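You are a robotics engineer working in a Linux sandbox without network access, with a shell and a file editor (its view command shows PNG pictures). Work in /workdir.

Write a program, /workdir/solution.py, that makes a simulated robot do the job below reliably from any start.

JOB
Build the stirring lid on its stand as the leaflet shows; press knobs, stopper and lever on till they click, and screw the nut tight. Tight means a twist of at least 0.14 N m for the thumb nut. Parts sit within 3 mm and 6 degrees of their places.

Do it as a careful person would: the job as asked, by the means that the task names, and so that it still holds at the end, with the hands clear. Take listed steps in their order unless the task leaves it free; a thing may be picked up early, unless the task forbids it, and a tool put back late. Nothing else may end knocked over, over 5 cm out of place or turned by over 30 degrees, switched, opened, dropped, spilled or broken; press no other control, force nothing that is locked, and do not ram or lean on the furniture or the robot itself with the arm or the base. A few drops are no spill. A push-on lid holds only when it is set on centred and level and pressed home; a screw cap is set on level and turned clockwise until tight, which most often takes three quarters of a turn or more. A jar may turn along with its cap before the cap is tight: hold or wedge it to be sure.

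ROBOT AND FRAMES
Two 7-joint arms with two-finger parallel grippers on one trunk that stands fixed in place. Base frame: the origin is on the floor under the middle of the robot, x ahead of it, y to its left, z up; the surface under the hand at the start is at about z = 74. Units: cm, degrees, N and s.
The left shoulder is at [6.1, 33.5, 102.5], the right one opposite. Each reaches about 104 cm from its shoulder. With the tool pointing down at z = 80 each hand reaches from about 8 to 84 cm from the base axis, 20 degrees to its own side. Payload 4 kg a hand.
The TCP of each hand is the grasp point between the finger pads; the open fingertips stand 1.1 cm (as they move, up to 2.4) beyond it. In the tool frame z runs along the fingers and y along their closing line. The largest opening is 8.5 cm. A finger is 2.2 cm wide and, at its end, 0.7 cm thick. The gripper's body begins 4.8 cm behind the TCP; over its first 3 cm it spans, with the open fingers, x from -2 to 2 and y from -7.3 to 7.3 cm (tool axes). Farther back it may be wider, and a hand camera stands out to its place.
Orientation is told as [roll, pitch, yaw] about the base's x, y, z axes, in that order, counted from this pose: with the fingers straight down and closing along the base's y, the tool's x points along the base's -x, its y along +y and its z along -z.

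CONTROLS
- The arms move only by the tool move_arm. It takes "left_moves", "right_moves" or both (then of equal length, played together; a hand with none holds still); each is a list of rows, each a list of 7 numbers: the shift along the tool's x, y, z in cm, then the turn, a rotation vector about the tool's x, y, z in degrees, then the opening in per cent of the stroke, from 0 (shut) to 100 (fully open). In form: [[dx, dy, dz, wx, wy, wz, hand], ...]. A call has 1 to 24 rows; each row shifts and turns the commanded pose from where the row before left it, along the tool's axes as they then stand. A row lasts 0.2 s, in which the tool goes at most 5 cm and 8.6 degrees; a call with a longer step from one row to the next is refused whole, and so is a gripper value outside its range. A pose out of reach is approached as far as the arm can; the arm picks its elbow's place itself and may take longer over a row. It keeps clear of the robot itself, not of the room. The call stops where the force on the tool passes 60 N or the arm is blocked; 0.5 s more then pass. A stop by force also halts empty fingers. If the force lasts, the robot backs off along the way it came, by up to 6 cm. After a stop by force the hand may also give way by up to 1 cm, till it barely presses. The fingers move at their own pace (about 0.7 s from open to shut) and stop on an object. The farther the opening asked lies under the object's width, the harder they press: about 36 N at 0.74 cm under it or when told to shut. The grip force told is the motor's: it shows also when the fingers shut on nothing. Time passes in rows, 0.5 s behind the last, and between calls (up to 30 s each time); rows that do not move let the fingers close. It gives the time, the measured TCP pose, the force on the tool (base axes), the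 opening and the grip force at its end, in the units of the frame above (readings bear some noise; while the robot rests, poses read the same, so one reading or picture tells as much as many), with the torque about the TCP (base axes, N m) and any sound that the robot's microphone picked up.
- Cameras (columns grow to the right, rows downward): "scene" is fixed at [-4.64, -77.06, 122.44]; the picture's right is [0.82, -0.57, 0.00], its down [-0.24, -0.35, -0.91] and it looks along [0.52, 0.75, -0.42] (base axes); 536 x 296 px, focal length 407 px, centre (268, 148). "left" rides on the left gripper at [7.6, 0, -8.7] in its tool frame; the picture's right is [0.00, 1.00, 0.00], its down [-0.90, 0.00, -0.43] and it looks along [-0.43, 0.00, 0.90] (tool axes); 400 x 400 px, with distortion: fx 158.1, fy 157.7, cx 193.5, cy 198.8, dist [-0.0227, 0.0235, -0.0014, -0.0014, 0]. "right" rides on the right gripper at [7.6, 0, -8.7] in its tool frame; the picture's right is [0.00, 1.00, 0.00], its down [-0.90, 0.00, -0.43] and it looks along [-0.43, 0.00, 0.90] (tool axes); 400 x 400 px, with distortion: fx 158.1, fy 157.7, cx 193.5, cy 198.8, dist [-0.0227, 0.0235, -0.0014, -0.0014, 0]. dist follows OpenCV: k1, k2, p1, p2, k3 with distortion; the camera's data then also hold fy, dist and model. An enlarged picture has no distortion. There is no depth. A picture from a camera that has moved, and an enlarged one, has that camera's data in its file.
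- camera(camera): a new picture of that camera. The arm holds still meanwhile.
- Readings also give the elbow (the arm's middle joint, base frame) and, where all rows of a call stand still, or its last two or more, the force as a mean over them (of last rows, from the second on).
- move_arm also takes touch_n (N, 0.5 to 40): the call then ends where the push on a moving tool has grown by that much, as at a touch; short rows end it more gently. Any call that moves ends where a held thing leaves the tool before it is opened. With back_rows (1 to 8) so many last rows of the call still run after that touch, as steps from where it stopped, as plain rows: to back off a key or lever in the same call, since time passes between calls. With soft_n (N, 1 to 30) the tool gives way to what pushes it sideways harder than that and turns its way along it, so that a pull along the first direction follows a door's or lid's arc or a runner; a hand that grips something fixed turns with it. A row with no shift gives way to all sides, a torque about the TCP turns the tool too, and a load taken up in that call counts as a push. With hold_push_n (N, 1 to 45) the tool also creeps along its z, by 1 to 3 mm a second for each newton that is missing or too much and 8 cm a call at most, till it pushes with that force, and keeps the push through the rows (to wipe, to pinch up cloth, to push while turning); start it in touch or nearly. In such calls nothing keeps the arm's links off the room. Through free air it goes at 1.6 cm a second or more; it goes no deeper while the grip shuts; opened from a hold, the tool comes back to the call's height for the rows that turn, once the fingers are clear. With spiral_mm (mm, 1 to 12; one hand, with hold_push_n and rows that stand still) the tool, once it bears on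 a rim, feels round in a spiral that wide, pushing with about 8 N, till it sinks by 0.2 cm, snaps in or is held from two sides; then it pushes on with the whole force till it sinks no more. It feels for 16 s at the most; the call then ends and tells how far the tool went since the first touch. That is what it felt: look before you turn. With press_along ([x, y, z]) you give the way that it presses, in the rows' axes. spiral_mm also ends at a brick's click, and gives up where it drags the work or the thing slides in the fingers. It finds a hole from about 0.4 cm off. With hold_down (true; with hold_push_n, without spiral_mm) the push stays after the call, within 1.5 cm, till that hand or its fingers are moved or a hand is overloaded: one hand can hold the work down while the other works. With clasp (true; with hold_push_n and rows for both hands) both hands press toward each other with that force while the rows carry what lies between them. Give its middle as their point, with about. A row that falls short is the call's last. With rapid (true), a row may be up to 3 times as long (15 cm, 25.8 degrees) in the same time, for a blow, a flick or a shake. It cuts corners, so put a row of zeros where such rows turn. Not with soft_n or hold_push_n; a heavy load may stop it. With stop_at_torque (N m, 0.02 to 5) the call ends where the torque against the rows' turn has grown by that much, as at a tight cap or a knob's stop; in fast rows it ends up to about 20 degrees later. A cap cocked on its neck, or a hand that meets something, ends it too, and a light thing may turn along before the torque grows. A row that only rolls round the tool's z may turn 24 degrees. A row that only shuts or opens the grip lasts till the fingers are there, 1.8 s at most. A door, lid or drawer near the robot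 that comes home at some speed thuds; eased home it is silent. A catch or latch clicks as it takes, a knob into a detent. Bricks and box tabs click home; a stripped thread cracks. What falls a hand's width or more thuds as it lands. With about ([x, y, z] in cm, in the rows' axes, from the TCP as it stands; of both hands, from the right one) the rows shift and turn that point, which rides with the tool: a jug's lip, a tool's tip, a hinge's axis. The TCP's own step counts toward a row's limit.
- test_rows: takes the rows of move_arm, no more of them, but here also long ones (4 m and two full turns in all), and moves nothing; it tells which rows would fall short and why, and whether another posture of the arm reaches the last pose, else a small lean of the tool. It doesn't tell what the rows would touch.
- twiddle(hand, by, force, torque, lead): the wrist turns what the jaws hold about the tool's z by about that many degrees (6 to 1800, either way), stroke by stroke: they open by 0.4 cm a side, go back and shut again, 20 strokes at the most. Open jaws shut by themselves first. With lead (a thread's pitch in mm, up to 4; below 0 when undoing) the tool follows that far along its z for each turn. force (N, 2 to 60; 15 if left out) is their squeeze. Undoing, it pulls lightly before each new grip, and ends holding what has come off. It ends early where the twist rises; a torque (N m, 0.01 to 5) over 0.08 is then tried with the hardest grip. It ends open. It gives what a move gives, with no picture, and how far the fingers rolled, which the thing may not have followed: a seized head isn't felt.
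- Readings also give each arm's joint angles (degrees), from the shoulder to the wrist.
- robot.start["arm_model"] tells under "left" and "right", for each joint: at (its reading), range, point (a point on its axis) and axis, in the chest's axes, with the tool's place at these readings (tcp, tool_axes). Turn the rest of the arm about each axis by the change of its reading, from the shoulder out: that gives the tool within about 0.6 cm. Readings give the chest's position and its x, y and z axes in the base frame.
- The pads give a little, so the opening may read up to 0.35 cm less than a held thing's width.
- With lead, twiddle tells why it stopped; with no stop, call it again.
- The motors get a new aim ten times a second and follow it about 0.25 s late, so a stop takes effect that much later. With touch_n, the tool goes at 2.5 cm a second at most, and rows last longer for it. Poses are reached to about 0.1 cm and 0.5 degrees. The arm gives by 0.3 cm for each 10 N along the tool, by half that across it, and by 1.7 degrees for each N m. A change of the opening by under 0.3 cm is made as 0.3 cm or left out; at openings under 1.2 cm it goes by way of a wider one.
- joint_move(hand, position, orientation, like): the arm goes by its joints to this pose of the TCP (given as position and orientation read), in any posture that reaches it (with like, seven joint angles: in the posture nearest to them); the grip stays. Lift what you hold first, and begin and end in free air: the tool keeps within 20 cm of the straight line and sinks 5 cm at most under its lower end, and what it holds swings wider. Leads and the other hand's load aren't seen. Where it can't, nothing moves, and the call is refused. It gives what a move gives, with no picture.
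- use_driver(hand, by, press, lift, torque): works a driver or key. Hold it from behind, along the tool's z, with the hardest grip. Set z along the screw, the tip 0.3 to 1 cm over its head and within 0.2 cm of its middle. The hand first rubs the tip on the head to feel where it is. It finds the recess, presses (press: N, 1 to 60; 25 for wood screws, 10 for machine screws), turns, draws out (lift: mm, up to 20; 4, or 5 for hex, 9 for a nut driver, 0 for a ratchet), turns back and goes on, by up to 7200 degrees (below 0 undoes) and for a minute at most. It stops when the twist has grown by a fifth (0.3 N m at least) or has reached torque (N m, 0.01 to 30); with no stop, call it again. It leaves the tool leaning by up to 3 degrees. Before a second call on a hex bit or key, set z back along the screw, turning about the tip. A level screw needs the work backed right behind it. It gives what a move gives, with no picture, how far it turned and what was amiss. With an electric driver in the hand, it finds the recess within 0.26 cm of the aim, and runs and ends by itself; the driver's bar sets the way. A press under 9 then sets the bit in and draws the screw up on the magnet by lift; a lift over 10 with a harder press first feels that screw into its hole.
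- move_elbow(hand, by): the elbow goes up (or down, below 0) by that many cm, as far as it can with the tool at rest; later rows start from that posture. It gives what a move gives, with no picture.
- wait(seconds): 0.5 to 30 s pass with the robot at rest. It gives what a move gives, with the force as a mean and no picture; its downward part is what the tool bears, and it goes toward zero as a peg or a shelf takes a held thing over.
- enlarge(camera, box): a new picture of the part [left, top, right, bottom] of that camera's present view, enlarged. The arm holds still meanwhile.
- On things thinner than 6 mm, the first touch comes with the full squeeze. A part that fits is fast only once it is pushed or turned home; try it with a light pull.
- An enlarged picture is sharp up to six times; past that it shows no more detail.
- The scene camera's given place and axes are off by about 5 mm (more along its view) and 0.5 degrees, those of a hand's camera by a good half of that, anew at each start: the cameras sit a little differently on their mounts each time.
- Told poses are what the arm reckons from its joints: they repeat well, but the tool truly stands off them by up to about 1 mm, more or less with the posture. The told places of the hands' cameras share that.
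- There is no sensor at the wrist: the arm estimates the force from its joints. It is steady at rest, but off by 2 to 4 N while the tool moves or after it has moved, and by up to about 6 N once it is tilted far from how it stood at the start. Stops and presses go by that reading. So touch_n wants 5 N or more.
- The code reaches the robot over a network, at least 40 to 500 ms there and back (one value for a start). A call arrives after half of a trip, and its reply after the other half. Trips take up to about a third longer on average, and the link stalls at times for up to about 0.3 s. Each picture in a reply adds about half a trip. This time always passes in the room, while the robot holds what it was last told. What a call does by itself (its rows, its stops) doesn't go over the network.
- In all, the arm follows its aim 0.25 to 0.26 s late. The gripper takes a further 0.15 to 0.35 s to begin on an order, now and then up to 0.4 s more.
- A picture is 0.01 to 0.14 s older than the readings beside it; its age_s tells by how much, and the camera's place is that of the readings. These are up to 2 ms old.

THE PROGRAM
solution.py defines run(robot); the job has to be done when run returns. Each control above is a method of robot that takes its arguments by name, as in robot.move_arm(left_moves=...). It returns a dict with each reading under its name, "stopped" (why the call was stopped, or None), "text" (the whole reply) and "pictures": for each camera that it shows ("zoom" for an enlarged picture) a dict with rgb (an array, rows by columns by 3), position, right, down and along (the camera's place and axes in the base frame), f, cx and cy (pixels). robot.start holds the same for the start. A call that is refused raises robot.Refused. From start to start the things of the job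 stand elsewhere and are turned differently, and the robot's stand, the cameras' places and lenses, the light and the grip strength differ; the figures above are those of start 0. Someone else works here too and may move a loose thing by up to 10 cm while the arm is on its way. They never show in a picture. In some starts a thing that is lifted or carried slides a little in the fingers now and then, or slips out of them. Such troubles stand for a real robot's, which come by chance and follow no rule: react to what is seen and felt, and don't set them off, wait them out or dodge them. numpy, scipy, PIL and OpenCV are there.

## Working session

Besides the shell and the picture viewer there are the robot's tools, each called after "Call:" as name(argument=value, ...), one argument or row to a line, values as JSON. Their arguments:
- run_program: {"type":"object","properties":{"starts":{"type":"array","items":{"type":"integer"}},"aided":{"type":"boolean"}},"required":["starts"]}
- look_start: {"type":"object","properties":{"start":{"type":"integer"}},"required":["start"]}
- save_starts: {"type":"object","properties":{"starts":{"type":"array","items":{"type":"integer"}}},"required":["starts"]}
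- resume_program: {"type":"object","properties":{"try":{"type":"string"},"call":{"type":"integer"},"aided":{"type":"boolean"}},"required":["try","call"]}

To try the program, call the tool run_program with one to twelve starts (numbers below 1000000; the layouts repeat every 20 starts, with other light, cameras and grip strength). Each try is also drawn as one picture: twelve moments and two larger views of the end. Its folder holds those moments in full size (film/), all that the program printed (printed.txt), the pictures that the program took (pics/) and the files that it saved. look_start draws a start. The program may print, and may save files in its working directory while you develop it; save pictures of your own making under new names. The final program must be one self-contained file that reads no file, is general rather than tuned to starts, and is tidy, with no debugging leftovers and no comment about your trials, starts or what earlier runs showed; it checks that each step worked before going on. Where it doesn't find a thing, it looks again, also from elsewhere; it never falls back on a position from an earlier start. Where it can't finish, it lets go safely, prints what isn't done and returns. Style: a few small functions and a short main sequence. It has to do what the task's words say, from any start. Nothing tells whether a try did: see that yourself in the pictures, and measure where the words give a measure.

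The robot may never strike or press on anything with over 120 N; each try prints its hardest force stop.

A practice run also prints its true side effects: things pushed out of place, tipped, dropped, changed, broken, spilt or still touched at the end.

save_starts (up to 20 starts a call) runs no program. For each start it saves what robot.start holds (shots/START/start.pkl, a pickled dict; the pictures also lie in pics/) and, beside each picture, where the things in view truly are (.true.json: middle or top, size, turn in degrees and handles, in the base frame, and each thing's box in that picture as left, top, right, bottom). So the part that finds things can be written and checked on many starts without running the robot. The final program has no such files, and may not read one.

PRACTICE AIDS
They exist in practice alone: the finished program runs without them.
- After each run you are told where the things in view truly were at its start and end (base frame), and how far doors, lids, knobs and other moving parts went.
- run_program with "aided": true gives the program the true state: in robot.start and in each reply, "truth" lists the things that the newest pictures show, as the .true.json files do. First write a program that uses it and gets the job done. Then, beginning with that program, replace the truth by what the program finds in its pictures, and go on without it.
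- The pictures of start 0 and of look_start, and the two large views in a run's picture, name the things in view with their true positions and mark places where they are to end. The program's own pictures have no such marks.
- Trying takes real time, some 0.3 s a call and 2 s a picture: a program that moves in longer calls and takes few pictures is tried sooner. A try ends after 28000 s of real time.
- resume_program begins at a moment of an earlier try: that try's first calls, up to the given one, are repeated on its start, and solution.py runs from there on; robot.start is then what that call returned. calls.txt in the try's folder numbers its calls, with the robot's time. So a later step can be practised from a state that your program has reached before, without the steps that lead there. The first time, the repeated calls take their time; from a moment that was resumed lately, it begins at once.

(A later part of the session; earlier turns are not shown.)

```bash
cd /workdir && cat src/i_plan.py; cat dev.py dev_run.py cfg.py ed.py
```

```text
# --------------------------------------------------------------------------------------- planning

Reach = collections.namedtuple("Reach", "cost part opening")
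Plan = collections.namedtuple("Plan", "cost arm grasp width start end play", defaults=[0.35])


@functools.cache
def grasps(kind):
    """All ways to lay the pads on a kind of part: poses of the tool in its frame, widths, and how poor each hold is."""
    grid = np.array(list(itertools.product((-0.8, -0.4, 0, 0.4, 0.8), repeat=3)))
    beyond, aside = np.array(list(itertools.product([*np.arange(-0.3, 0.75, 0.1), 1.0, 1.5], np.arange(-0.9, 1, 0.15)))).T
    tools, widths, costs = [], [], []
    for (middle, axis, width, half), side, pitch in itertools.product(kind.grips, (0, 180), range(0, 360, 15)):
        facing = shift(*middle) @ swing(Y, axis) @ turn(Z, side) @ turn(Y, pitch)
        patch = (grid * half) @ facing[:3, :3]
        inside = np.minimum(1.1 - abs(patch[:, :1] - aside), beyond - patch[:, 2:])
        covered, deepest = np.mean(inside > 0, axis=0), inside.max(axis=0)
        cost = 2 * (1 - covered) + 1.5 * np.clip(0.7 - deepest, 0, None) + 0.4 * abs(aside) + 0.05 * beyond
        good = (covered > 0.35) & (deepest > 0.28)
        moved = np.repeat(facing[None], good.sum(), axis=0)
        moved[:, :3, 3] = apply(facing, np.column_stack([aside, 0 * aside, beyond - fingertip(width)])[good])
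        tools.append(moved)
        widths.append(np.full(len(moved), width))
        costs.append(cost[good] + 0.8 * (width != kind.grips[0][2]) + 0.3 * np.linalg.norm(np.subtract(middle, kind.grips[0][0])))
    return np.concatenate(tools), np.concatenate(widths), np.concatenate(costs)


def openings(kind, grasp, width):
    """The openings from which the hand can close on a part and meet it nowhere else, each with a penalty."""
    points = apply(inverse(grasp), np.vstack([kind.shape.corners, kind.shape.skin]))
    points[:, 1] = abs(points[:, 1])
    for opening, penalty in ((width + 1.2, 0.0), (max(width + 0.6, 1.4), 0.5)):
        boxes = np.vstack([*hand_boxes(width + 0.25), *hand_boxes(opening)])
        if not ((points[:, None] > boxes[:, 0] - 0.07) & (points[:, None] < boxes[:, 1] + 0.07)).all(axis=2).any():
            yield opening, penalty


def tilt_costs(parts, tools, limit, scale):
    """For each grasp on each pose of a part: the cost of the hand's lean, if it closes about level."""
    ups = parts[:, 2, :3].T
    tilt, slope = np.degrees(np.arccos(np.clip(-tools[:, :3, 2] @ ups, -1, 1))), abs(tools[:, :3, 1] @ ups)
    return np.where((tilt < limit) & (slope < 0.22), (tilt / scale) ** 2 + 8 * slope, np.inf)


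def clear_reaches(relief, kind, parts, costs, grasp, width):
    """Those poses of a part in which the hand has room to close on it, the cheapest first."""
    usable = np.isfinite(costs)
    parts, costs = parts[usable], costs[usable]
    usable = relief.gaps(parts @ grasp, hand_points(width)[0], Relief.EXACT) > 0.1
    found = []
    for opening, penalty in openings(kind, grasp, width) if usable.any() else ():
        tips, knuckles, rest = hand_points(round(opening, 1))
        clear = usable.copy()
        for points, margin, least in ((tips, Relief.TIGHT, 0.1), (knuckles, Relief.EASY, 0.3), (rest, Relief.LOOSE, 0.8)):
            clear[clear] = relief.gaps(parts[clear] @ grasp, points, margin) > least
        cramped = sum(relief.gaps(parts[clear] @ grasp, tips, margin) < 0.1 for margin in (Relief.EASY, Relief.LOOSE))
        found += [Reach(cost, part, opening) for cost, part in zip(costs[clear] + penalty + np.array([0, 0.15, 1.2])[cramped], parts[clear])]
    return sorted(found, key=lambda reach: reach.cost)


def handiest(arm, reaches, grasp, lift, known):
    """The reach that suits an arm best, with the cost of its posture added."""
    best = Reach(np.inf, None, None)
    for reach in reaches:
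        if reach.cost >= best.cost:
            break
        tool = reach.part @ grasp
        key = (arm.side, *np.rint(tool[:3, :3] * 20).flat, *np.rint(tool[:3, 3] / 2))
        if key not in known:
            postures = [arm.posture(tool), arm.posture(raised(tool, lift))]
            known[key] = 0.4 * max(posture[1] for posture in postures) if all(postures) else np.inf
        best = min(best, reach._replace(cost=reach.cost + known[key]), key=lambda reach: reach.cost)
    return best


def plan_move(bench, thing, goals, lean, lift, centred=False, stand_in=None):
    """The best way to take a part and bring it to one of some poses, with the hand leaning no more than so far there."""
    kind, pose, relief = (stand_in or thing).kind, (stand_in or thing).pose, bench.relief(thing)
    tools, widths, costs = grasps(kind)
    if centred:
        costs = np.where(np.linalg.norm(tools[:, :2, 3], axis=1) < 0.01, costs, np.inf)
    if kind.round and abs(pose[2, 2]) < 0.999:
        pose = pose @ turn(Z, heading(pose[2, :2]))
    starts, ends = pose @ kind.symmetries, np.concatenate([goal @ kind.symmetries for goal in goals])
    _, first, facing = np.unique(tools[:, :3, :3].round(3).reshape(-1, 9), axis=0, return_index=True, return_inverse=True)
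    taking, leaving = tilt_costs(starts, tools[first], 68, 45), tilt_costs(ends, tools[first], lean, 0.6 * lean)
    bounds = costs + (taking.min(axis=1) + leaving.min(axis=1))[facing]
    best, known, patience = Plan(np.inf, *[None] * 5), {}, 80
    for n in np.argsort(bounds):
        if bounds[n] >= best.cost or patience == 0:
            break
        takes = clear_reaches(relief, kind, starts, taking[facing[n]], tools[n], widths[n])
        leaves = takes and clear_reaches(relief, kind, ends, leaving[facing[n]], tools[n], widths[n])
        for arm in bench.arms if leaves else ():
            start, end = handiest(arm, takes, tools[n], 4.0, known), handiest(arm, leaves, tools[n], lift, known)
            if costs[n] + start.cost + end.cost < best.cost:
                best = Plan(costs[n] + start.cost + end.cost, arm, tools[n], widths[n], start, end)
        patience -= bool(leaves and best.arm)
    return best if best.arm else None


def free_spots(bench, thing):
    """Places on the bare table in front of the stand with the most room round them."""
    spots = bench.one(STAND).pose[:3, 3] + [(ahead, aside, 0) for ahead in (-13.5, -17) for aside in (0, 4, -4, 8)]
    round_about = np.array([(x, y, 0) for x in np.arange(-5, 5.1) for y in np.arange(-5, 5.1)])
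    filled = bench.relief(thing).height(spots[:, None] + round_about, Relief.LOOSE) > bench.table + 0.3
    room = np.where(filled, np.linalg.norm(round_about, axis=1), 5.0).min(axis=1).clip(None, 5.0)
    return spots[np.argsort(-room, kind="stable")[:3]]


def plan_regrasp(bench, thing):
    """A way to set a part down on the bare table, upright or else with its top toward the robot, for a better hold."""
    kind, spots = thing.kind, free_spots(bench, thing)
    upright = [[turn(Z, yaw) @ tilt for yaw in range(0, 360, 360 if kind.round and tilt[2, 2] > 0.99 else 30)]
               for tilt in kind.stands if tilt[2, 2] > 0.5]
    lying = [[turn(Z, yaw - heading(tilt[:3, 2])) @ tilt for tilt in kind.stands if tilt[2, 2] < 0.5 for yaw in yaws]
             for yaws in ((165, 180, 195), range(0, 360, 30))]
    for turns, spot in itertools.product(filter(None, upright + lying), spots):
        goals = [placed(pose, spot - apply(pose, kind.shape.middle) * [1, 1, 0] - apply(pose, kind.shape.corners)[:, 2].min() * Z)
                 for pose in turns]
        plan = plan_move(bench, thing, goals, 68, 3.0)
        if plan:
            return plan
    return None


def plan_rough(bench, thing):
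    """A way to pinch a part anyhow, where it lies too close to something for a proper hold, and bring it into the open."""
    corners = apply(thing.pose, thing.shape.corners)
    foot = np.r_[thing.middle[:2], corners[:, 2].min()]
    radius, height = np.linalg.norm((corners - foot)[:, :2], axis=1).max(), np.ptp(corners[:, 2])
    lump = Thing(turned(thing.kind.name, [rod("white", radius, 0, height)], 2 * radius, (0, height)), shift(*foot))
    plan = radius < 3.6 and plan_move(bench, thing, [shift(*spot) for spot in free_spots(bench, thing)], 40, 3.0, stand_in=lump)
    if not plan:
        raise Trouble(f"the {thing.kind.name} lies where it cannot be taken")
    own = inverse(plan.start.part) @ thing.pose
    return plan._replace(grasp=inverse(own) @ plan.grasp, play=2 * radius - 0.5,
                         start=plan.start._replace(part=thing.pose), end=plan.end._replace(part=plan.end.part @ own))
"""development helpers (not part of the solution)"""
import glob,json,pickle,time,os,sys,types
import numpy as np,cv2
def load():
    src=''.join(open(f).read() for f in sorted(glob.glob('/workdir/src/*.py')))
    open('/tmp/core_%d.py'%os.getpid(),'w').write(src)
    m=types.ModuleType('core');exec(compile(src,'/tmp/core_%d.py'%os.getpid(),'exec'),m.__dict__);return m
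class Tap:
    """logs every call; keeps what is needed to rebuild the views"""
    def __init__(s,robot,n0=0):
        s._r=robot;s.start=robot.start;s.Refused=robot.Refused;s.n=n0;s.tag='';s.log=open('calls.log','w');s.more=open('more.log','w');s.meta=[];s.last=dict(robot.start)
    def __getattr__(s,name):
        def f(**kw):
            t=time.time();s.n+=1
            short={k:(v if not k.endswith('moves') else (len(v),np.round(np.sum(v,0)[:6],2).tolist(),round(v[-1][6],1))) for k,v in kw.items()}
            short=' '.join(f'{k[0] if k.endswith("moves") else k}={v}' for k,v in short.items() if k not in('position','orientation','like')).replace(', ',',')
            try: r=getattr(s._r,name)(**kw)
            except s.Refused as e:
                print(s.n,s.tag,name,short,'REFUSED',e,file=s.log,flush=True);raise
            s.last.update(r)
            side=kw.get('hand') or kw.get('camera') or ('left' if 'left_moves' in kw else 'right')
            if name in('enlarge','camera'):
                s.meta.append(dict(n=s.n,tag=s.tag,side=side,read={k:v for k,v in s.last.items() if k.startswith(side+'_')},truth=r.get('truth')))
                print(s.n,s.tag,name,short,'%.1fs'%(time.time()-t),file=s.log,flush=True)
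            else:
                extra=[l for l in r['text'].split('\n') if not l.startswith(('left_','right_','time','chest','stopped')) and 'joints allow' not in l]
                print(s.n,s.tag,name,short,'->',*[str(r.get(side+'_'+k)).replace(', ',',') for k in('position','orientation','force','gripper_width')],r['stopped'] or '',*extra,file=s.log,flush=True)
                print(s.n,r.get('time'),'%.1fs'%(time.time()-t),*[r.get(side+'_'+k) for k in('moment','grasp_force','joint angles')],file=s.more,flush=True)
            return r
        return f
    def save(s):
        pickle.dump(s.meta,open('meta.pkl','wb'))
class FakeArm:
    def __init__(s,side): s.side=side;s.mount=np.eye(4);s.skew=np.eye(4);s.balance=np.ones(3)
def views(C,run,arms=None):
    """rebuilds the views of a run: list of views with .tag and .n"""
    arms=arms or {k:FakeArm(k) for k in('left','right')};out=[]
    M=pickle.load(open(run+'/meta.pkl','rb'))
    F=sorted(glob.glob(run+'/pics/*_zoom.json'),key=lambda f:int(os.path.basename(f).split('_')[0]))[-len(M):]
    for m,f in zip(M,F):
        f=[f]
        if m['side']=='scene': continue
        p=json.load(open(f[0]));p['rgb']=cv2.imread(f[0][:-4]+'png')[...,::-1].copy()
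        a=arms[m['side']];r=m['read'];T=np.eye(4)
        T[:3,:3]=C.Rotation.from_euler('xyz',r[a.side+'_orientation'],degrees=True).as_matrix()
        a.told=C.placed(T@C.DOWN,r[a.side+'_position']);a.width=r[a.side+'_gripper_width']
        v=C.View(p,a);v.tag=m['tag'];v.n=m['n'];v.truth=m.get('truth');out.append(v)
    return out,arms
def truth(s):
    th={}
    for c in ['scene','left','right']:
        for t in json.load(open(f'/workdir/shots/{s%20}/pics/000_{c}.true.json'))['things']: th[t['name'],tuple(t['centre'])]=t
    return list(th.values())
def sheet(ims,cols,name='a',scale=1.0):
    ims=list(ims)
    while len(ims)%cols: ims.append(np.zeros_like(ims[0]))
    im=np.vstack([np.hstack(ims[i:i+cols]) for i in range(0,len(ims),cols)])
    if scale!=1: im=cv2.resize(im,None,fx=scale,fy=scale,interpolation=cv2.INTER_AREA)
    cv2.imwrite(f'/workdir/v/{name}.png',im[...,::-1] if im.ndim==3 else im)
def overlay(C,view,items,zoom=2,crop=None,allEdges=False,gamma=1.0):
    """items: (shape,pose[,colour]); crop=(world point, radius cm) -> 400x400 tile"""
    if crop is None: x0,y0,size=0,0,view.rgb.shape[1];out=size*zoom
    else:
        c=view.project(np.array(crop[0],float));r=crop[1]*view.scale(np.array(crop[0],float));x0,y0,size=c[0]-r,c[1]-r,2*r;out=200*zoom
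    k=out/size
    im=cv2.warpAffine(view.rgb,np.array([[k,0,-x0*k],[0,k,-y0*k]]),(out,out),flags=cv2.INTER_CUBIC)
    if gamma!=1: im=(255*(im/255.)**gamma).astype('u1')
    for it in items:
        shape,pose=it[:2];col=it[2] if len(it)>2 else (255,0,255)
        eye=C.apply(C.inverse(pose),view.camera[:3,3])
        if allEdges:
            f=(shape.faces*C.unit(shape.points-eye)[:,None]).sum(2)<0
            i=np.flatnonzero((f[:,0]!=f[:,1])|(f.all(1)&((shape.faces[:,0]*shape.faces[:,1]).sum(1)<.85)))
            i=i[shape.entries(eye,shape.points[i]).min(1)>.998]
        else: i=shape.outline(eye)[0]
        for p in (view.project(C.apply(pose,shape.points[i]))-[x0,y0])*k:
            if abs(p).max()<1e4: cv2.circle(im,(int(p[0]*8),int(p[1]*8)),7,col,-1,cv2.LINE_AA,3)
    return im
def rectify(C,view,pose,xs,ys,res=40,grid=True):
    """the picture seen on the plane z=0 of pose"""
    u,v=np.meshgrid(np.arange(xs[0],xs[1],1/res),np.arange(ys[1],ys[0],-1/res))
    im=cv2.remap(view.rgb,view.project(C.apply(pose,np.stack([u,v,0*u],-1))).astype('f4'),None,cv2.INTER_CUBIC)
    if grid:
        for x in range(int(np.ceil(xs[0])),int(xs[1])+1):
            for y in range(int(np.ceil(ys[0])),int(ys[1])+1):
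                cv2.circle(im,(int(round((x-xs[0])*res)),int(round((ys[1]-y)*res))),1+(x%5==0 and y%5==0),(255,0,255),-1)
    return im
def bundle(C,make,p0,instances,arms=(),spans=(.4,.25,.15,.08,.06),psig=.3,spacing=.15,verbose=True,creases=True,sheen=0):
    """make(p)->pieces; instances: [pose,views,spread]; refines p, poses and the arms' mounts"""
    p=np.array(p0,float);n=len(p);ni=len(instances)
    x=np.r_[p,np.zeros(6*ni),np.concatenate([C.difference(np.eye(4),a.mount) for a in arms]) if arms else []]
    x0=np.r_[p,np.zeros(6*ni+6*len(arms))]
    sig=np.r_[np.full(n,1.)*psig,np.concatenate([i[2] for i in instances]),np.tile([.25,.25,.4,.3,.3,.3],len(arms))]
    base=[i[0].copy() for i in instances]
    def state(x):
        for k,a in enumerate(arms): a.mount=C.stepped(np.eye(4),x[n+6*ni+6*k:][:6])
        return [C.stepped(C.placed(np.eye(4),b[:3,3]),x[n+6*k:][:6])@C.placed(b,[0,0,0]) for k,b in enumerate(base)]
    from scipy.spatial import cKDTree
    for span in spans:
        pieces=make(x[:n]);S=C.Shape(pieces,spacing,creases,sheen)
        counts=np.maximum(np.round(np.linalg.norm(np.vstack([q.edges for q in pieces])[:,1],axis=1)/spacing),1).astype(int)*(np.repeat(S.colours,[len(q.edges) for q in pieces])!='')
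        al=np.concatenate([(np.arange(c)+.5)/max(c,1) for c in counts]);ei=np.repeat(np.arange(len(counts)),counts)
        def pts(p):
            e=np.vstack([q.edges for q in make(p)])[ei];return e[:,0]+al[:,None]*e[:,1]
        P0=S.points;dP=np.array([(pts(x[:n]+.01*w)-P0)/.01 for w in np.eye(n)]).reshape(n,len(P0),3);pl=x[:n].copy();tree=cKDTree(P0)
        poses=state(x);obs=[]
        for k,i in enumerate(instances):
            for v in i[1]:
                q,pix,nor,st=C.find_edges(S,poses[k],v,span,i[3](v) if len(i)>3 else ())
                if len(q): obs.append((k,v,tree.query(q)[1],pix,nor,st*min(1,60/len(q)),np.full(len(q),max(.6*span*v.scale(poses[k][:3,3]),1))))
        def res(x):
            poses=state(x);P=P0+np.tensordot(x[:n]-pl,dP,1)
            return np.concatenate([((v.project(C.apply(poses[k],P[i]))-pix)*nor).sum(1) for k,v,i,pix,nor,_,_ in obs])
        w=np.concatenate([o[5] for o in obs]);tol=np.concatenate([o[6] for o in obs])
        x=x0+C.settle(lambda s:res(x0+s),w,tol,x-x0,sig)
    r=res(x)
    for i,T in zip(instances,state(x)): i[0]=T
    if verbose: print('inliers %.2f rms %.2f'%(np.average(abs(r)<1.5*tol,weights=w),np.sqrt(np.average(np.minimum(r*r,4),weights=w))),'p',np.round(x[:n],3).tolist())
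    return x[:n]
RUNS={0:'008_start0',**{s:f'009_start{s}' for s in(1,2,4,7,11,13,14,16)}}
def getrun(C,s):
    V,arms=views(C,'/workdir/runs/'+RUNS[s])
    if os.path.exists('/workdir/mounts.pkl'):
        M=pickle.load(open('/workdir/mounts.pkl','rb'))
        for k,a in arms.items():
            if (s,k) in M: a.mount,a.balance=M[s,k]
    return V,arms
NAMES={'clamp knob':'KNOB','vent stopper':'STOPPER','spout shutter':'SHUTTER','short spring':'SHORT_SPRING','thumb lever':'LEVER','shaft seal':'SEAL','long spring':'LONG_SPRING','link frame':'LINK','thrust washer':'WASHER','drive bar':'BAR','thumb nut':'NUT','pouring lid':'LID','stirring paddle':'PADDLE'}
def kinds(C): return {k.name:k for k in C.FIXTURES+C.PLAINEST_FIRST}
def fakebench(C,s=0):
    st=pickle.load(open(f'/workdir/shots/{s%20}/start.pkl','rb'))
    return C.Bench(types.SimpleNamespace(start=st))
def loadpano(C,run):
    D=pickle.load(open(run+'/pano.pkl','rb'));b=fakebench(C,int(run.split('start')[-1]));A={a.side:a for a in b.arms};V=[]
    for k,a in A.items(): a.mount,a.balance=D['arms'][k]
    for rgb,told,f,c,tool,w,side in D['views']:
        v=C.View(dict(rgb=rgb,right=told[:3,0],down=told[:3,1],along=told[:3,2],position=told[:3,3],f=f,cx=c[0],cy=c[1]),A[side]);v.told_tool,v.width=tool,w;V.append(v)
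    b.things=[C.Thing(kinds(C)[n],p) for n,p in D['things']];b.table=b.one(C.STAND).pose[2,3]
    return b,V
"""dev harness: traces, state snapshots; config in cfg.py (RESUME=(run, seat index), UNTIL)"""
import dev,numpy as np,os,pickle,time,functools,traceback,cfg
C=dev.load();np.set_printoptions(precision=2,suppress=True,linewidth=200)
K=dev.kinds(C);SH={id(k.shape):n for n,k in K.items()};TN={getattr(C,v).name:k for k,v in dev.NAMES.items()}
def ps(T,shape=None):
    m=T[:3,3] if shape is None else C.apply(T,shape.middle)
    return '%s t%.1f y%.1f'%(m,C.angle(T[:3,2],C.Z),C.heading(T[:3,0]))
def desc(p):
    if not p: return None
    a,b=p.start.part@p.grasp,p.end.part@p.grasp
    return '%s %.1f w%.1f pick(%.1f tilt %.0f yaw %.0f o%.1f) place(%.1f tilt %.0f yaw %.0f o%.1f) end tilt %.0f'%(p.arm.side[0],p.cost,p.width,p.start.cost,C.angle(a[:3,2],-C.Z),C.heading(-a[:3,0]),p.start.opening,p.end.cost,C.angle(b[:3,2],-C.Z),C.heading(-b[:3,0]),p.end.opening,C.angle(p.end.part[:3,2],C.Z))
def save(b,r,name):
    D=dict(n=r.n,table=b.table,readings={k:v for k,v in b.arms[0].readings.items() if k.startswith(('left_','right_'))},model={k:r.start[k] for k in('arm_model','chest position')},
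      arms=[{k:v for k,v in vars(a).items() if k in('opening','mount','skew','balance','shunned')} for a in b.arms],things=[(t.kind.name,{k:v for k,v in vars(t).items() if k not in('kind','shape')}) for t in b.things])
    pickle.dump(D,open(f'state_{name}.pkl','wb'));print('STATE',name,'call',r.n,'cpu %.0f'%time.process_time(),file=r.log,flush=True)
def restore(r,path):
    D=pickle.load(open(path,'rb'));r.start={**r.start,**D['readings'],**D['model']};r.last.update(r.start);b=C.Bench(r);r.n=D['n'];b.table=D['table'];b.unseen=0.
    for a,d in zip(b.arms,D['arms']): vars(a).update(d)
    for n,d in D['things']: t=C.Thing(K[n]);vars(t).update(d);b.things.append(t)
    return b
def trace(r):
    stack=[]
    def true(name,m):
        T=[t for t in r.last.get('truth') or [] if t['name']==TN.get(name)]
        if not T: return ''
        t=min(T,key=lambda t:np.linalg.norm(t['centre']-m));return 'ERR %s true t%d y%d'%(m-t['centre'],t['tilt'],t['yaw'])
    def wrap(name,show=None):
        f=getattr(C,name,None)
        if f is None: return
        def g(*a,**k):
            stack.append(name);old=r.tag
            if not show: r.tag=name
            try: out=f(*a,**k)
            except C.Trouble as e:
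                if not getattr(e,'told',0): print('   TROUBLE',name,e,file=r.log,flush=True);e.told=1
                raise
            finally: stack.pop();r.tag=old
            if show:
                s=show(out,*a,**k)
                if s is not None: print('  ',name,s,file=r.log,flush=True)
            return out
        setattr(C,name,g)
    def sfit(out,shape,pose,views,*a,**k):
        if {'recognise','find_fixture','find_leaflet','take_stock'}&set(stack): return None
        n=SH.get(id(shape),'?');m=C.apply(out[0],shape.middle)
        return '%s %.2f %s moved %s %s'%(n,out[1],ps(out[0],shape),m-C.apply(pose,shape.middle),true(n,m))
    wrap('fit',sfit)
    wrap('recognise',lambda out,kind,*a,**k:None if out[1]<.25 and 'survey' in stack else '%s %.2f %s %s'%(kind.name,out[1],ps(out[0],kind.shape),true(kind.name,C.apply(out[0],kind.shape.middle))))
    wrap('plan_move',lambda out,*a,**k:desc(out));wrap('lower',lambda out,*a,**k:'%.2f'%out);wrap('hole_shows',lambda out,*a,**k:'%.2f'%out)
    for n in cfg.TAGS: wrap(n)
    call=C.Arm.call;was={}
    def g(a,name,**k):
        out=call(a,name,**k)
        if not a.held: was.pop(a.side,None)
        elif out.get('truth'):
            m=C.apply(a.pose@a.hold,a.held.shape.middle);T=[t for t in out['truth'] if t['name']==TN[a.held.kind.name]]
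            if not T: return out
            t=min(T,key=lambda t:np.linalg.norm(t['centre']-m));p=C.apply(C.inverse(a.pose),t['centre']);tilt=t['tilt']-C.angle((a.pose@a.hold)[:3,2],C.Z)
            q=was.setdefault(a.side,(p,tilt))
            if np.linalg.norm(p-q[0])>.2 or abs(tilt-q[1])>3.5:
                print('   SLIDE',a.held.kind.name,'tool',p-q[0],'world',a.pose[:3,:3]@(p-q[0]),'tilt %.0f true t%d y%d w%.2f'%(tilt-q[1],t['tilt'],t['yaw'],a.width),file=r.log,flush=True);was[a.side]=(p,tilt)
        return out
    C.Arm.call=g
def run(robot):
    r=dev.Tap(robot);trace(r)
    try:
        if cfg.RESUME: b=restore(r,'/workdir/runs/%s/state_%d.pkl'%cfg.RESUME);first=cfg.RESUME[1]
        else: b=C.Bench(r);C.survey(b);first=0
        if getattr(cfg,'EXP',None): return cfg.EXP(C,b,r)
        for i in range(first,cfg.UNTIL):
            save(b,r,i);print('=====',i,C.SEATS[i].kind.name,file=r.log)
            C.install(b,C.SEATS[i])
        save(b,r,cfg.UNTIL)
    except C.Trouble as e: print('trouble',e)
    except Exception: print(traceback.format_exc()[-600:])
    finally: r.save();print('cpu %.0f'%time.process_time(),file=r.log)
RESUME=None
UNTIL=16
TAGS='survey find_fixture find_leaflet take_stock search examine close_on take check_hold let_go set_down insert sight_base travel glance put_away straighten push_home plan_rough locate fetch screw_down'.split()
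import os;os.chdir('/workdir')
def sub(f,a,b):
    import glob
    f=glob.glob(f'src/{f}_*.py')[0] if len(f)==1 else f
    s=open(f).read();assert s.count(a)==1,(f,a,s.count(a));open(f,'w').write(s.replace(a,b))
```

```bash
cd /workdir && cat src/j_work.py
```

```text
# --------------------------------------------------------------------------------------- handling

TIGHT = 0.22
PITCH = 1.25


def lower(arm, goal, touch=6.0, pace=0.25):
    """Goes down to a pose unless something is touched first; gives how far above it the hand is."""
    arm.move(goal, pace=pace, touch_n=touch)
    return arm.pose[2, 3] - goal[2, 3]


def press(arm, force, **options):
    """Bears straight down with a force; gives what the robot tells of it."""
    down = -Z @ arm.pose[:3, :3]
    return arm.rows(np.zeros((3, 6)), hold_push_n=force, press_along=down.tolist(), **options)["text"]


def locate(bench, thing):
    """Makes sure of where and how a loose part lies, and looks for it if it is gone."""
    for _ in range(3):
        if thing.pose is not None:
            side = 1 if thing.middle[1] > 0 else -1
            if any(examine(bench, arm, thing) for arm in bench.arms[::side]):
                return
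        search(bench, thing)
    raise Trouble(f"the {thing.kind.name} cannot be made out")


def glance(bench, arm, thing, pose):
    """Where a part that should be at a pose is seen from where the hand is, and how well."""
    view = arm.look(apply(pose, thing.shape.middle), thing.shape.radius + 1.0)
    seen, share = fit(thing.shape, pose, [view], SLIDING, blockers=bench.blockers(thing))
    return thing.kind.nearest(seen, pose), share


def close_on(bench, thing, plan):
    """Closes the fingers on a part, after a last look at it from just above."""
    arm = plan.arm
    arm.grip(plan.start.opening)
    travel(bench, arm, raised(plan.start.part @ plan.grasp, 4.0))
    seen, share = glance(bench, arm, thing, plan.start.part)
    if share < 0.3 or np.linalg.norm(apply(seen, thing.shape.middle) - thing.middle) > 0.5:
        raise Trouble(f"the {thing.kind.name} is not where it was")
    tool = seen @ plan.grasp
    arm.move(raised(tool, 2.5))
    if lower(arm, tool) > 0.2:
        arm.move(raised(tool, 4.0))
        raise Trouble(f"the fingers met something beside the {thing.kind.name}")
    arm.grip(plan.width - 0.3 if thing.kind is SEAL else 0)
    ahead, _, deeper = difference(arm.pose, tool)[:3]
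    arm.held, arm.hold, arm.gripped = thing, shift(ahead, 0, deeper) @ inverse(plan.grasp), arm.width
    thing.pose = None
    if not -plan.play < arm.width - plan.width < 0.25:
        let_go(arm, plan.start.opening)
        raise Trouble(f"the {thing.kind.name} was not gripped as planned")


def take(bench, thing, plan):
    close_on(bench, thing, plan)
    plan.arm.move(raised(plan.arm.pose, 3.5), pace=1.0)
    check_hold(bench, plan.arm)


def check_hold(bench, arm):
    """Looks at the part in the fingers and corrects where it is taken to be."""
    thing, pose = arm.held, arm.pose @ arm.hold
    if arm.width < arm.gripped - 0.4:
        thing.pose, arm.held = raised(pose, bench.table - pose[2, 3]), None
        raise Trouble(f"the {thing.kind.name} slipped out of the fingers")
    middle = apply(pose, thing.shape.middle)
    view = arm.look(middle, thing.shape.radius + 0.5)
    ray, across = unit(middle - view.camera[:3, 3]), arm.pose[:3, 1]
    axes = frame(unit(np.cross(across, ray)), across, np.cross(unit(np.cross(across, ray)), across), middle)
    seen, share = fit(thing.shape, pose, [view], (0.5, 0.05, 0.005, 0.05, 0.2, 0.05), axes, reach=0.3)
    if share > 0.5:
        arm.hold = inverse(arm.pose) @ seen
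    return share


def let_go(arm, opening):
    """Opens the fingers and lifts them clear."""
    arm.held.pose, arm.held = arm.pose @ arm.hold, None
    arm.grip(opening)
    arm.move(raised(arm.pose, 4.0), pace=1.0)


def set_down(bench, plan):
    arm = plan.arm
    travel(bench, arm, raised(plan.end.part @ inverse(arm.hold), 3.0))
    check_hold(bench, arm)
    tool = plan.end.part @ inverse(arm.hold)
    arm.move(raised(tool, 0.7))
    lower(arm, raised(tool, -0.15), pace=0.12)
    let_go(arm, plan.end.opening)


def fetch(bench, thing, seat):
    """Takes a part so that it can go straight down on its seat, standing it up on the table first if need be."""
    for _ in range(6):
        locate(bench, thing)
        screwed = thing.kind is NUT
        plan = plan_move(bench, thing, [bench.seat_pose(seat)], 5 if screwed else 22, seat.lead + 2.5, screwed)
        if plan:
            take(bench, thing, plan)
            return plan
        plan = plan_regrasp(bench, thing) or plan_rough(bench, thing)
        take(bench, thing, plan)
        set_down(bench, plan)
    raise Trouble(f"the {thing.kind.name} does not stay upright")


def sight_base(bench, arm, seat):
    """Looks at what a part goes on, and corrects its place."""
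    base = bench.one(seat.base)
    view = arm.look(apply(base.pose, base.shape.middle), base.shape.radius)
    pose, share = fit(base.shape, base.pose, [view], SLIDING, reach=0.3, blockers=bench.blockers(base))
    if share > 0.3:
        base.pose = pose


def put_away(bench, arm):
    """Sets down on the bare table what a hand holds, lying as it does in the fingers."""
    thing = arm.held
    lift = next(lift for lift in range(1, 30) if bench.headroom(arm, [raised(arm.pose, lift)])[0] > 1.0)
    arm.move(raised(arm.pose, lift), pace=0.5)
    outline = np.vstack([apply(arm.hold, thing.shape.corners), *hand_points(round(arm.width + 1.2, 1))])
    options = []
    for spot, yaw in itertools.product(free_spots(bench, thing), range(0, 360, 30)):
        tool = turn(Z, yaw) @ arm.pose
        tool = shift(*(spot - apply(tool @ arm.hold, thing.shape.middle))) @ tool
        lift = -bench.relief().gaps(tool[None], outline, Relief.EASY)[0]
        if arm.posture(raised(tool, lift)) and arm.posture(raised(tool, lift + 3)):
            options.append((lift + 0.1 * arm.posture(raised(tool, lift))[1], raised(tool, lift)))
    if options:
        tool = min(options, key=lambda option: option[0])[1]
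        travel(bench, arm, raised(tool, 3.0))
        lower(arm, raised(tool, -0.15))
    let_go(arm, arm.width + 1.2)


def screw_down(arm):
    """Turns the nut down its thread until the wrist feels that it is tight and it turns no more."""
    tight = 0
    for _ in range(6):
        reply = arm.call("twiddle", hand=arm.side, by=720, force=15, torque=TIGHT, lead=PITCH)
        arm.opening = arm.width
        tight += "rose to the torque" in reply["text"]
        if tight == 2:
            return
    raise Trouble("the thumb nut does not get tight")


def push_home(bench, arm, seat):
    """Presses a part that sits on its pin with the tips of the shut fingers, until it clicks."""
    opening, top = (0.7, 2.3) if seat.kind is LEVER else (0.0, 2 * seat.kind.shape.middle[2])
    tool = swing(arm.pose[:3, 2], -Z) @ arm.pose
    tool = placed(tool, apply(bench.seat_pose(seat), [0, 0, top + fingertip(opening)]))
    travel(bench, arm, raised(tool, 2.0))
    arm.grip(opening)
    lower(arm, raised(tool, -0.3), pace=0.15)
    clicked = any("snap" in press(arm, force) for force in (32.0, 44.0))
    arm.move(raised(tool, 3.0), pace=1.0)
    arm.grip(3.0)
    if not clicked:
        raise Trouble(f"the {seat.kind.name} does not click")


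def insert(bench, seat, plan):
    """Brings the part in hand over its seat and down on it."""
    arm = plan.arm
    spin = inverse(bench.seat_pose(seat)) @ plan.end.part

    def tool_at(height):
        return raised(bench.seat_pose(seat) @ spin @ inverse(arm.hold), height)

    def sink(height):
        return lower(arm, raised(arm.pose, tool_at(height)[2, 3] - arm.pose[2, 3]), pace=0.15)

    travel(bench, arm, tool_at(seat.lead + 2.5))
    for _ in range(3):
        for height in (seat.lead + 0.6, seat.lead + 0.3):
            sight_base(bench, arm, seat)
            check_hold(bench, arm)
            arm.move(tool_at(height))
        entered = max(seat.lead - 0.8, 0.0)
        short = lower(arm, tool_at(entered), pace=0.15)
        if short > (0.95 if seat.kind is NUT else 0.33):
            press(arm, 8.0, spiral_mm=4.0)
            short = sink(entered)
        if seat.kind is NUT or short < 0.45 and sink(0.0) < 0.45:
            break
        arm.move(raised(arm.pose, tool_at(seat.lead + 1.5)[2, 3] - arm.pose[2, 3]), pace=0.5)
    else:
        raise Trouble(f"the {seat.kind.name} does not go down on its seat")
    if seat.kind is NUT:
        screw_down(arm)
    home = not seat.click or seat.kind is not LEVER and "snap" in press(arm, 21.0)
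    let_go(arm, plan.end.opening)
    if not home:
        push_home(bench, arm, seat)


def straighten(bench, arm, thing, seat):
    """Turns a part that is free to swivel on its pin back into line."""
    for _ in range(3):
        thing.pose, _ = glance(bench, arm, thing, thing.pose)
        goal = thing.kind.nearest(bench.seat_pose(seat), thing.pose)
        askew = difference(thing.pose, goal)[5]
        if abs(askew) < 2.0:
            return
        plan = plan_move(bench, thing, [goal], 22, 4.0)
        if not plan:
            break
        arm = plan.arm
        close_on(bench, thing, plan)
        arm.move(thing.kind.nearest(arm.pose @ arm.hold, goal) @ turn(Z, askew) @ inverse(thing.kind.nearest(arm.pose @ arm.hold, goal)) @ arm.pose)
        let_go(arm, plan.start.opening)
    raise Trouble(f"the {thing.kind.name} stands askew")


def install(bench, seat):
    for _ in range(3):
        thing = min((thing for thing in bench.all(seat.kind) if not thing.fitted),
                    key=lambda thing: np.inf if thing.pose is None else -thing.pose[2, 2])
        try:
            plan = fetch(bench, thing, seat)
            insert(bench, seat, plan)
            sight_base(bench, plan.arm, seat)
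            glance(bench, plan.arm, thing, bench.seat_pose(seat))
            thing.fitted, thing.pose = True, bench.seat_pose(seat)
            if seat.kind is NUT:
                straighten(bench, plan.arm, bench.one(BAR), SEATS[-2])
            return
        except Trouble:
            for arm in bench.arms:
                if arm.held:
                    put_away(bench, arm)
    raise Trouble(f"the {seat.kind.name} is not in its place")
```

```bash
cd /workdir && ls; ls runs | tail -20; cat show.py ev.py pics.py; ls v | head -50
```

```text
__pycache__
bak
boards.pkl
bsurvey.py
cal.py
cfg.py
col.py
col2.py
collect.py
collect2.py
dev.py
dev_run.py
ed.py
ev.py
lib0.py
lidm.py
meas.py
mkpanos.py
mounts.pkl
pan
pano.py
pics
pics.py
runs
shots
show.py
solution.py
src
start0
stats.py
stitch.py
t1.py
t2.py
t3.py
t4.py
t5.py
t6.py
t7.py
t8.py
t9.py
truths.py
v
013_start9
014_start0
015_start0
016_start0
017_start0
018_start0
019_start1
019_start11
019_start14
019_start2
019_start3
019_start7
020_start1
020_start2
020_start3
020_start4
020_start5
020_start6
020_start8
020_start9
"""show.py run [first seat [last seat]] : condensed call log"""
import sys,re,glob
run=glob.glob('/workdir/runs/'+sys.argv[1]+'*')[-1];a=int(sys.argv[2]) if len(sys.argv)>2 else -1;b=int(sys.argv[3]) if len(sys.argv)>3 else (a if a>=0 else 99)
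cur=-1
for l in open(run+'/calls.log'):
    l=l.rstrip()
    if l.startswith('====='): cur=int(l.split()[1])
    if not a<=cur<=b: continue
    w=l.split()
    if w[0].isdigit():
        if w[2]=='enlarge' or (w[1] in('travel','survey','examine','search') and l.endswith(' ')==False and re.search(r'\] [\d.]+$',l)): continue
        l=re.sub(r'move_arm ([lr])=\((\d+),\[.*?\],([\d.]+)\)',r'\1\2',l)
    print(l[:330])
"""ev.py run [seat [maxlines]] : troubles per seat, or the notes of one seat"""
import sys,re,glob,collections
for run in sorted(glob.glob('/workdir/runs/'+sys.argv[1]+'*')):
    cur=-1;out=[];T=collections.OrderedDict();n='0'
    for l in open(run+'/calls.log'):
        l=l.rstrip();w=l.split()
        if l.startswith('====='): cur=int(w[1])
        if w[0].isdigit(): n=w[0]
        if len(sys.argv)>2:
            if cur==int(sys.argv[2]) and not w[0].isdigit(): out.append(n+' '+l.strip()[:170])
        elif 'TROUBLE' in l: T.setdefault((cur,' '.join(w[2:])[:70]),[]).append(n)
    print(run[14:],'last seat',cur,l[:20],*['\n   %d %s @%s'%(*k,','.join(v[:4])) for k,v in T.items()])
    print(*out[:int(sys.argv[3]) if len(sys.argv)>3 else 40],sep='\n',end='\n' if out else '')
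"""pics.py run tagregex [size cols first last] : contact sheet of a run's pictures"""
import dev,numpy as np,cv2,glob,os,pickle,sys,re
run=sorted(glob.glob('/workdir/runs/'+sys.argv[1]+'*'))[-1];a=sys.argv[2:]+[None]*5
size,cols,lo,hi=[int(x or d) for x,d in zip(a[1:5],(250,6,0,99999))]
M=pickle.load(open(run+'/meta.pkl','rb'))
F=sorted(glob.glob(run+'/pics/*_zoom.png'),key=lambda f:int(os.path.basename(f).split('_')[0]))[-len(M):]
ims=[]
for f,m in zip(F,M):
    if re.search(a[0],m['tag']) and lo<=m['n']<=hi:
        im=cv2.resize(cv2.imread(f)[...,::-1].copy(),(size,size),interpolation=cv2.INTER_AREA);cv2.putText(im,'%d %s'%(m['n'],m['tag']),(3,15),0,.45,(255,0,255),1);ims.append(im)
print(len(ims));dev.sheet(ims[-36:],min(cols,len(ims)))
a.png
b.png
c.png
leaf.png
leaf_s.png
```

View /workdir/start0/pics/000_scene.png

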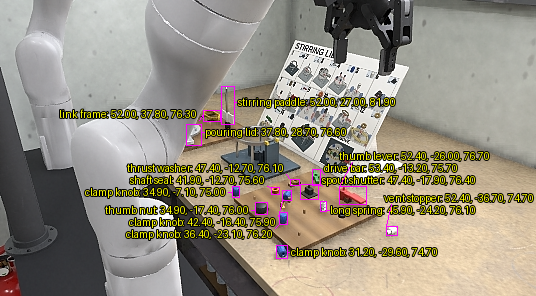

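```bash
cd /workdir; python3 ev.py 020
```

```text
020_start1 last seat 15 cpu 124
020_start2 last seat 15 cpu 252 
   11 the long spring does not go down on its seat @817
020_start3 last seat 6 cpu 177 
   6 the stopper does not click @637 
   6 the stopper cannot be made out @777,881
020_start4 last seat 15 cpu 244 
   6 the stopper slipped out of the fingers @522
020_start5 last seat 15 cpu 206 
   1 the fingers met something beside the lid @149,175 
   4 the hand does not get to a pose @422 
   15 the drive bar was not gripped as planned @1092
020_start6 last seat 10 cpu 139 
   10 the seal is not to be seen @771,941,1111
020_start8 last seat 15 cpu 199
020_start9 last seat 15 cpu 165 
   10 the seal was not gripped as planned @706,720
```

View /workdir/v/leaf_s.png

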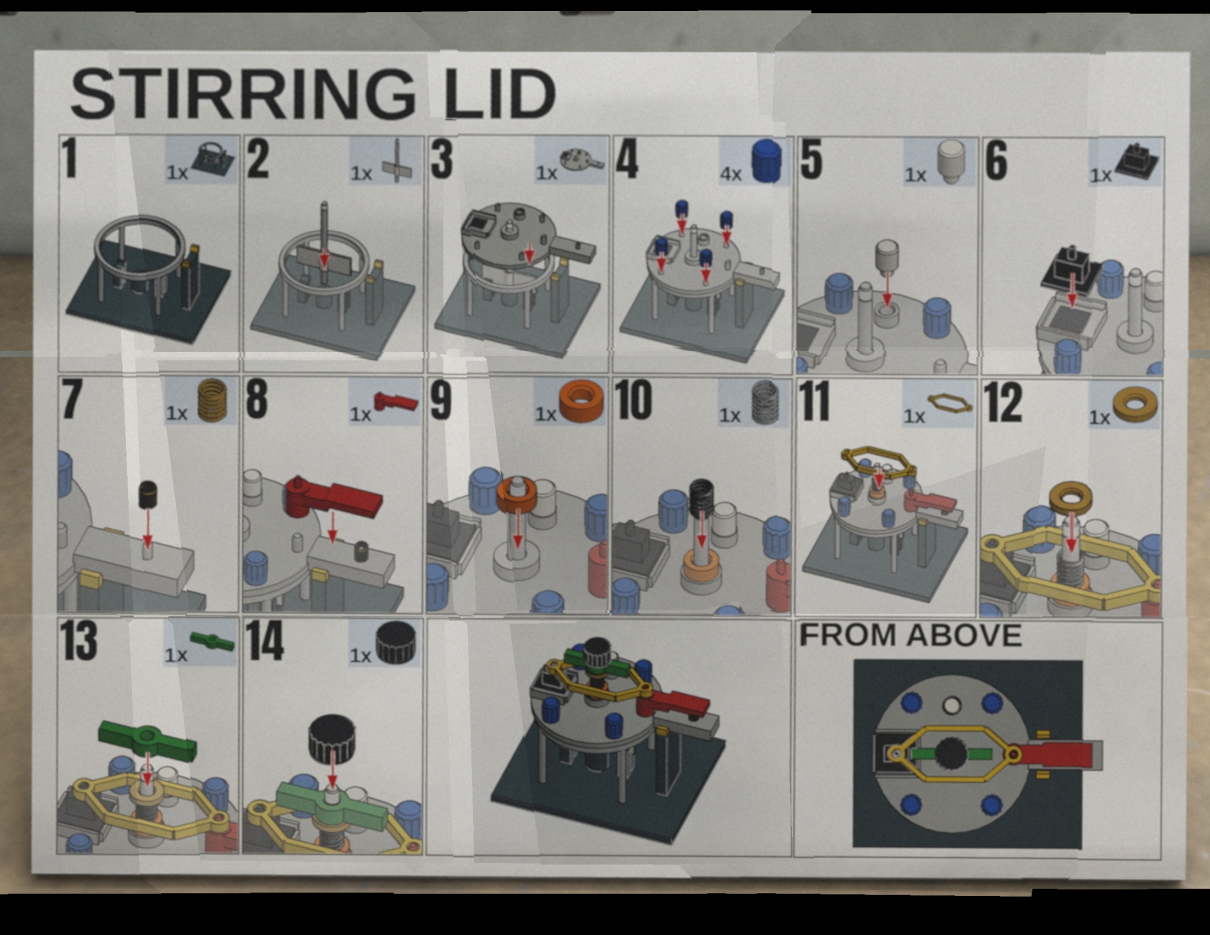

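```bash
cd /workdir && python3 show.py 020_start5 1 1 | cut -c1-260 | head -60
```

```text
===== 1 lid
   recognise lid 0.83 [30.45 32.24 76.61] t0.0 y96.4 ERR [0.05 0.04 0.01] true t0 y96
   plan_move r 2.2 w2.2 pick(0.4 tilt 15 yaw 66 o3.4) place(1.8 tilt 15 yaw -120 o3.4) end tilt 0
139 close_on r1 -> [38.1,-45.93,112.07] [-0.6,0.1,-60.3] [1.2,0.3,0.3] 3.39
   fit lid 0.85 [30.47 32.35 76.61] t0.0 y96.1 moved [0.02 0.1  0.  ] ERR [0.07 0.15 0.01] true t0 y96
147 close_on r2 -> [30.56,29.22,81.31] [-0.2,-14.7,66.0] [-0.1,-0.7,1.5] 3.39
148 close_on r11 touch_n=6.0 -> [30.61,29.21,79.07] [-0.1,-14.7,65.9] [-0.3,-0.7,4.4] 3.39 stopped in row 11 (right hand): the force on the tool changed by as much as was asked; the commanded pose now lies on the row's line, as far along as the tool got
   lower 0.21
149 close_on r2 -> [30.57,29.26,82.92] [-0.2,-14.8,65.9] [-0.3,-2.3,0.6] 3.39
   TROUBLE close_on the fingers met something beside the lid
   recognise lid 0.82 [30.45 32.29 76.61] t0.0 y96.4 ERR [-0.05 -0.01  0.01] true t0 y96
   plan_move r 2.2 w2.2 pick(0.4 tilt 15 yaw 66 o3.4) place(1.8 tilt 15 yaw -120 o3.4) end tilt 0
165 close_on r1 -> [38.04,-45.97,112.01] [-0.2,0.4,-60.2] [0.6,0.3,1.1] 3.39
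   fit lid 0.83 [30.49 32.38 76.61] t0.0 y96.1 moved [0.04 0.09 0.  ] ERR [-0.01  0.08  0.01] true t0 y96
173 close_on r2 -> [30.51,29.28,81.32] [0.3,-15.0,65.7] [1.3,-1.4,0.7] 3.39
174 close_on r11 touch_n=6.0 -> [30.65,29.26,79.07] [-0.1,-15.0,65.8] [0.5,-1.8,5.0] 3.45
   lower 0.21
175 close_on r2 -> [30.53,29.25,82.74] [-0.6,-14.7,65.8] [1.7,-2.5,1.1] 3.39
   TROUBLE close_on the fingers met something beside the lid
   recognise lid 0.82 [30.45 32.31 76.61] t0.0 y96.3 ERR [-0.05  0.01  0.01] true t0 y96
   plan_move r 2.2 w2.2 pick(0.4 tilt 15 yaw 66 o3.4) place(1.8 tilt 15 yaw -120 o3.4) end tilt 0
191 close_on r1 -> [38.07,-46.02,112.05] [0.0,0.0,-60.1] [2.3,-0.7,-0.3] 3.39
   fit lid 0.86 [30.48 32.42 76.61] t0.0 y96.1 moved [0.04 0.1  0.  ] ERR [-0.02  0.12  0.01] true t0 y96
199 close_on r2 -> [30.51,29.21,81.32] [-0.4,-14.7,65.5] [-0.7,-0.9,1.8] 3.39
200 close_on r11 touch_n=6.0 -> [30.63,29.36,79.06] [-0.3,-14.8,66.0] [1.3,-1.3,5.5] 3.45
   lower 0.20
201 close_on r1 -> [30.65,29.45,79.17] [-0.1,-15.2,66.0] [1.4,-1.3,5.8] 2.12
202 take r5 -> [30.63,29.36,82.39] [-0.2,-15.0,66.0] [0.6,-1.6,-0.5] 2.12
   fit lid 0.67 [30.49 32.39 79.94] t0.1 y96.3 moved [0.01 0.08 0.1 ] ERR [-0.11  0.09  0.14] true t0 y95
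   SLIDE lid tool [-0.21  0.   -0.08] world [-0.09 -0.16  0.13] tilt -0 true t0 y-91 w2.12
   fit stand 0.82 [42.97  7.82 78.52] t0.0 y-89.9 moved [ 0.05  0.04 -0.  ]
   fit lid 0.60 [42.87  6.38 92.54] t0.1 y-90.0 moved [-0.03  0.01  0.01] ERR [0.17 0.08 0.14] true t0 y-91
210 insert r2 -> [43.15,9.44,92.89] [-0.1,-15.0,-120.3] [0.9,0.5,0.2] 2.12
   fit stand 0.79 [43.    7.79 78.52] t0.0 y-89.8 moved [ 0.03 -0.04  0.  ]
   fit lid 0.58 [42.96  6.38 90.48] t0.1 y-90.0 moved [ 0.03 -0.04  0.03] ERR [0.16 0.08 0.08] true t0 y-91
213 insert r2 -> [43.24,9.39,92.66] [-0.1,-15.0,-120.3] [1.2,1.5,0.5] 2.12
214 insert r9 touch_n=6.0 -> [43.23,9.56,91.66] [-0.4,-14.9,-120.1] [1.8,2.2,1.2] 2.12
   lower 0.10
215 insert r24 touch_n=6.0 -> [43.24,9.57,88.13] [-0.4,-14.9,-120.1] [0.1,1.4,2.1] 2.12
216 insert r20 touch_n=6.0 -> [43.27,9.63,85.56] [-0.1,-14.9,-119.9] [2.0,-0.5,5.0] 2.12
   lower 0.20
217 let_go r1 -> [43.25,9.63,85.59] [-0.1,-14.9,-119.8] [1.3,0.5,0.4] 3.45
218 let_go r5 -> [43.23,9.61,89.38] [-0.5,-14.9,-120.0] [0.4,0.5,1.5] 3.45
   fit stand 0.94 [43.01  7.76 78.52] t0.0 y-89.9 moved [ 0.01 -0.02  0.  ]
   fit lid 0.86 [43.    6.54 82.95] t0.0 y-91.3 moved [-0.02  0.19  0.  ] ERR [0.1  0.04 0.05] true t0 y-91
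STATE 2 call 220 cpu 88
```

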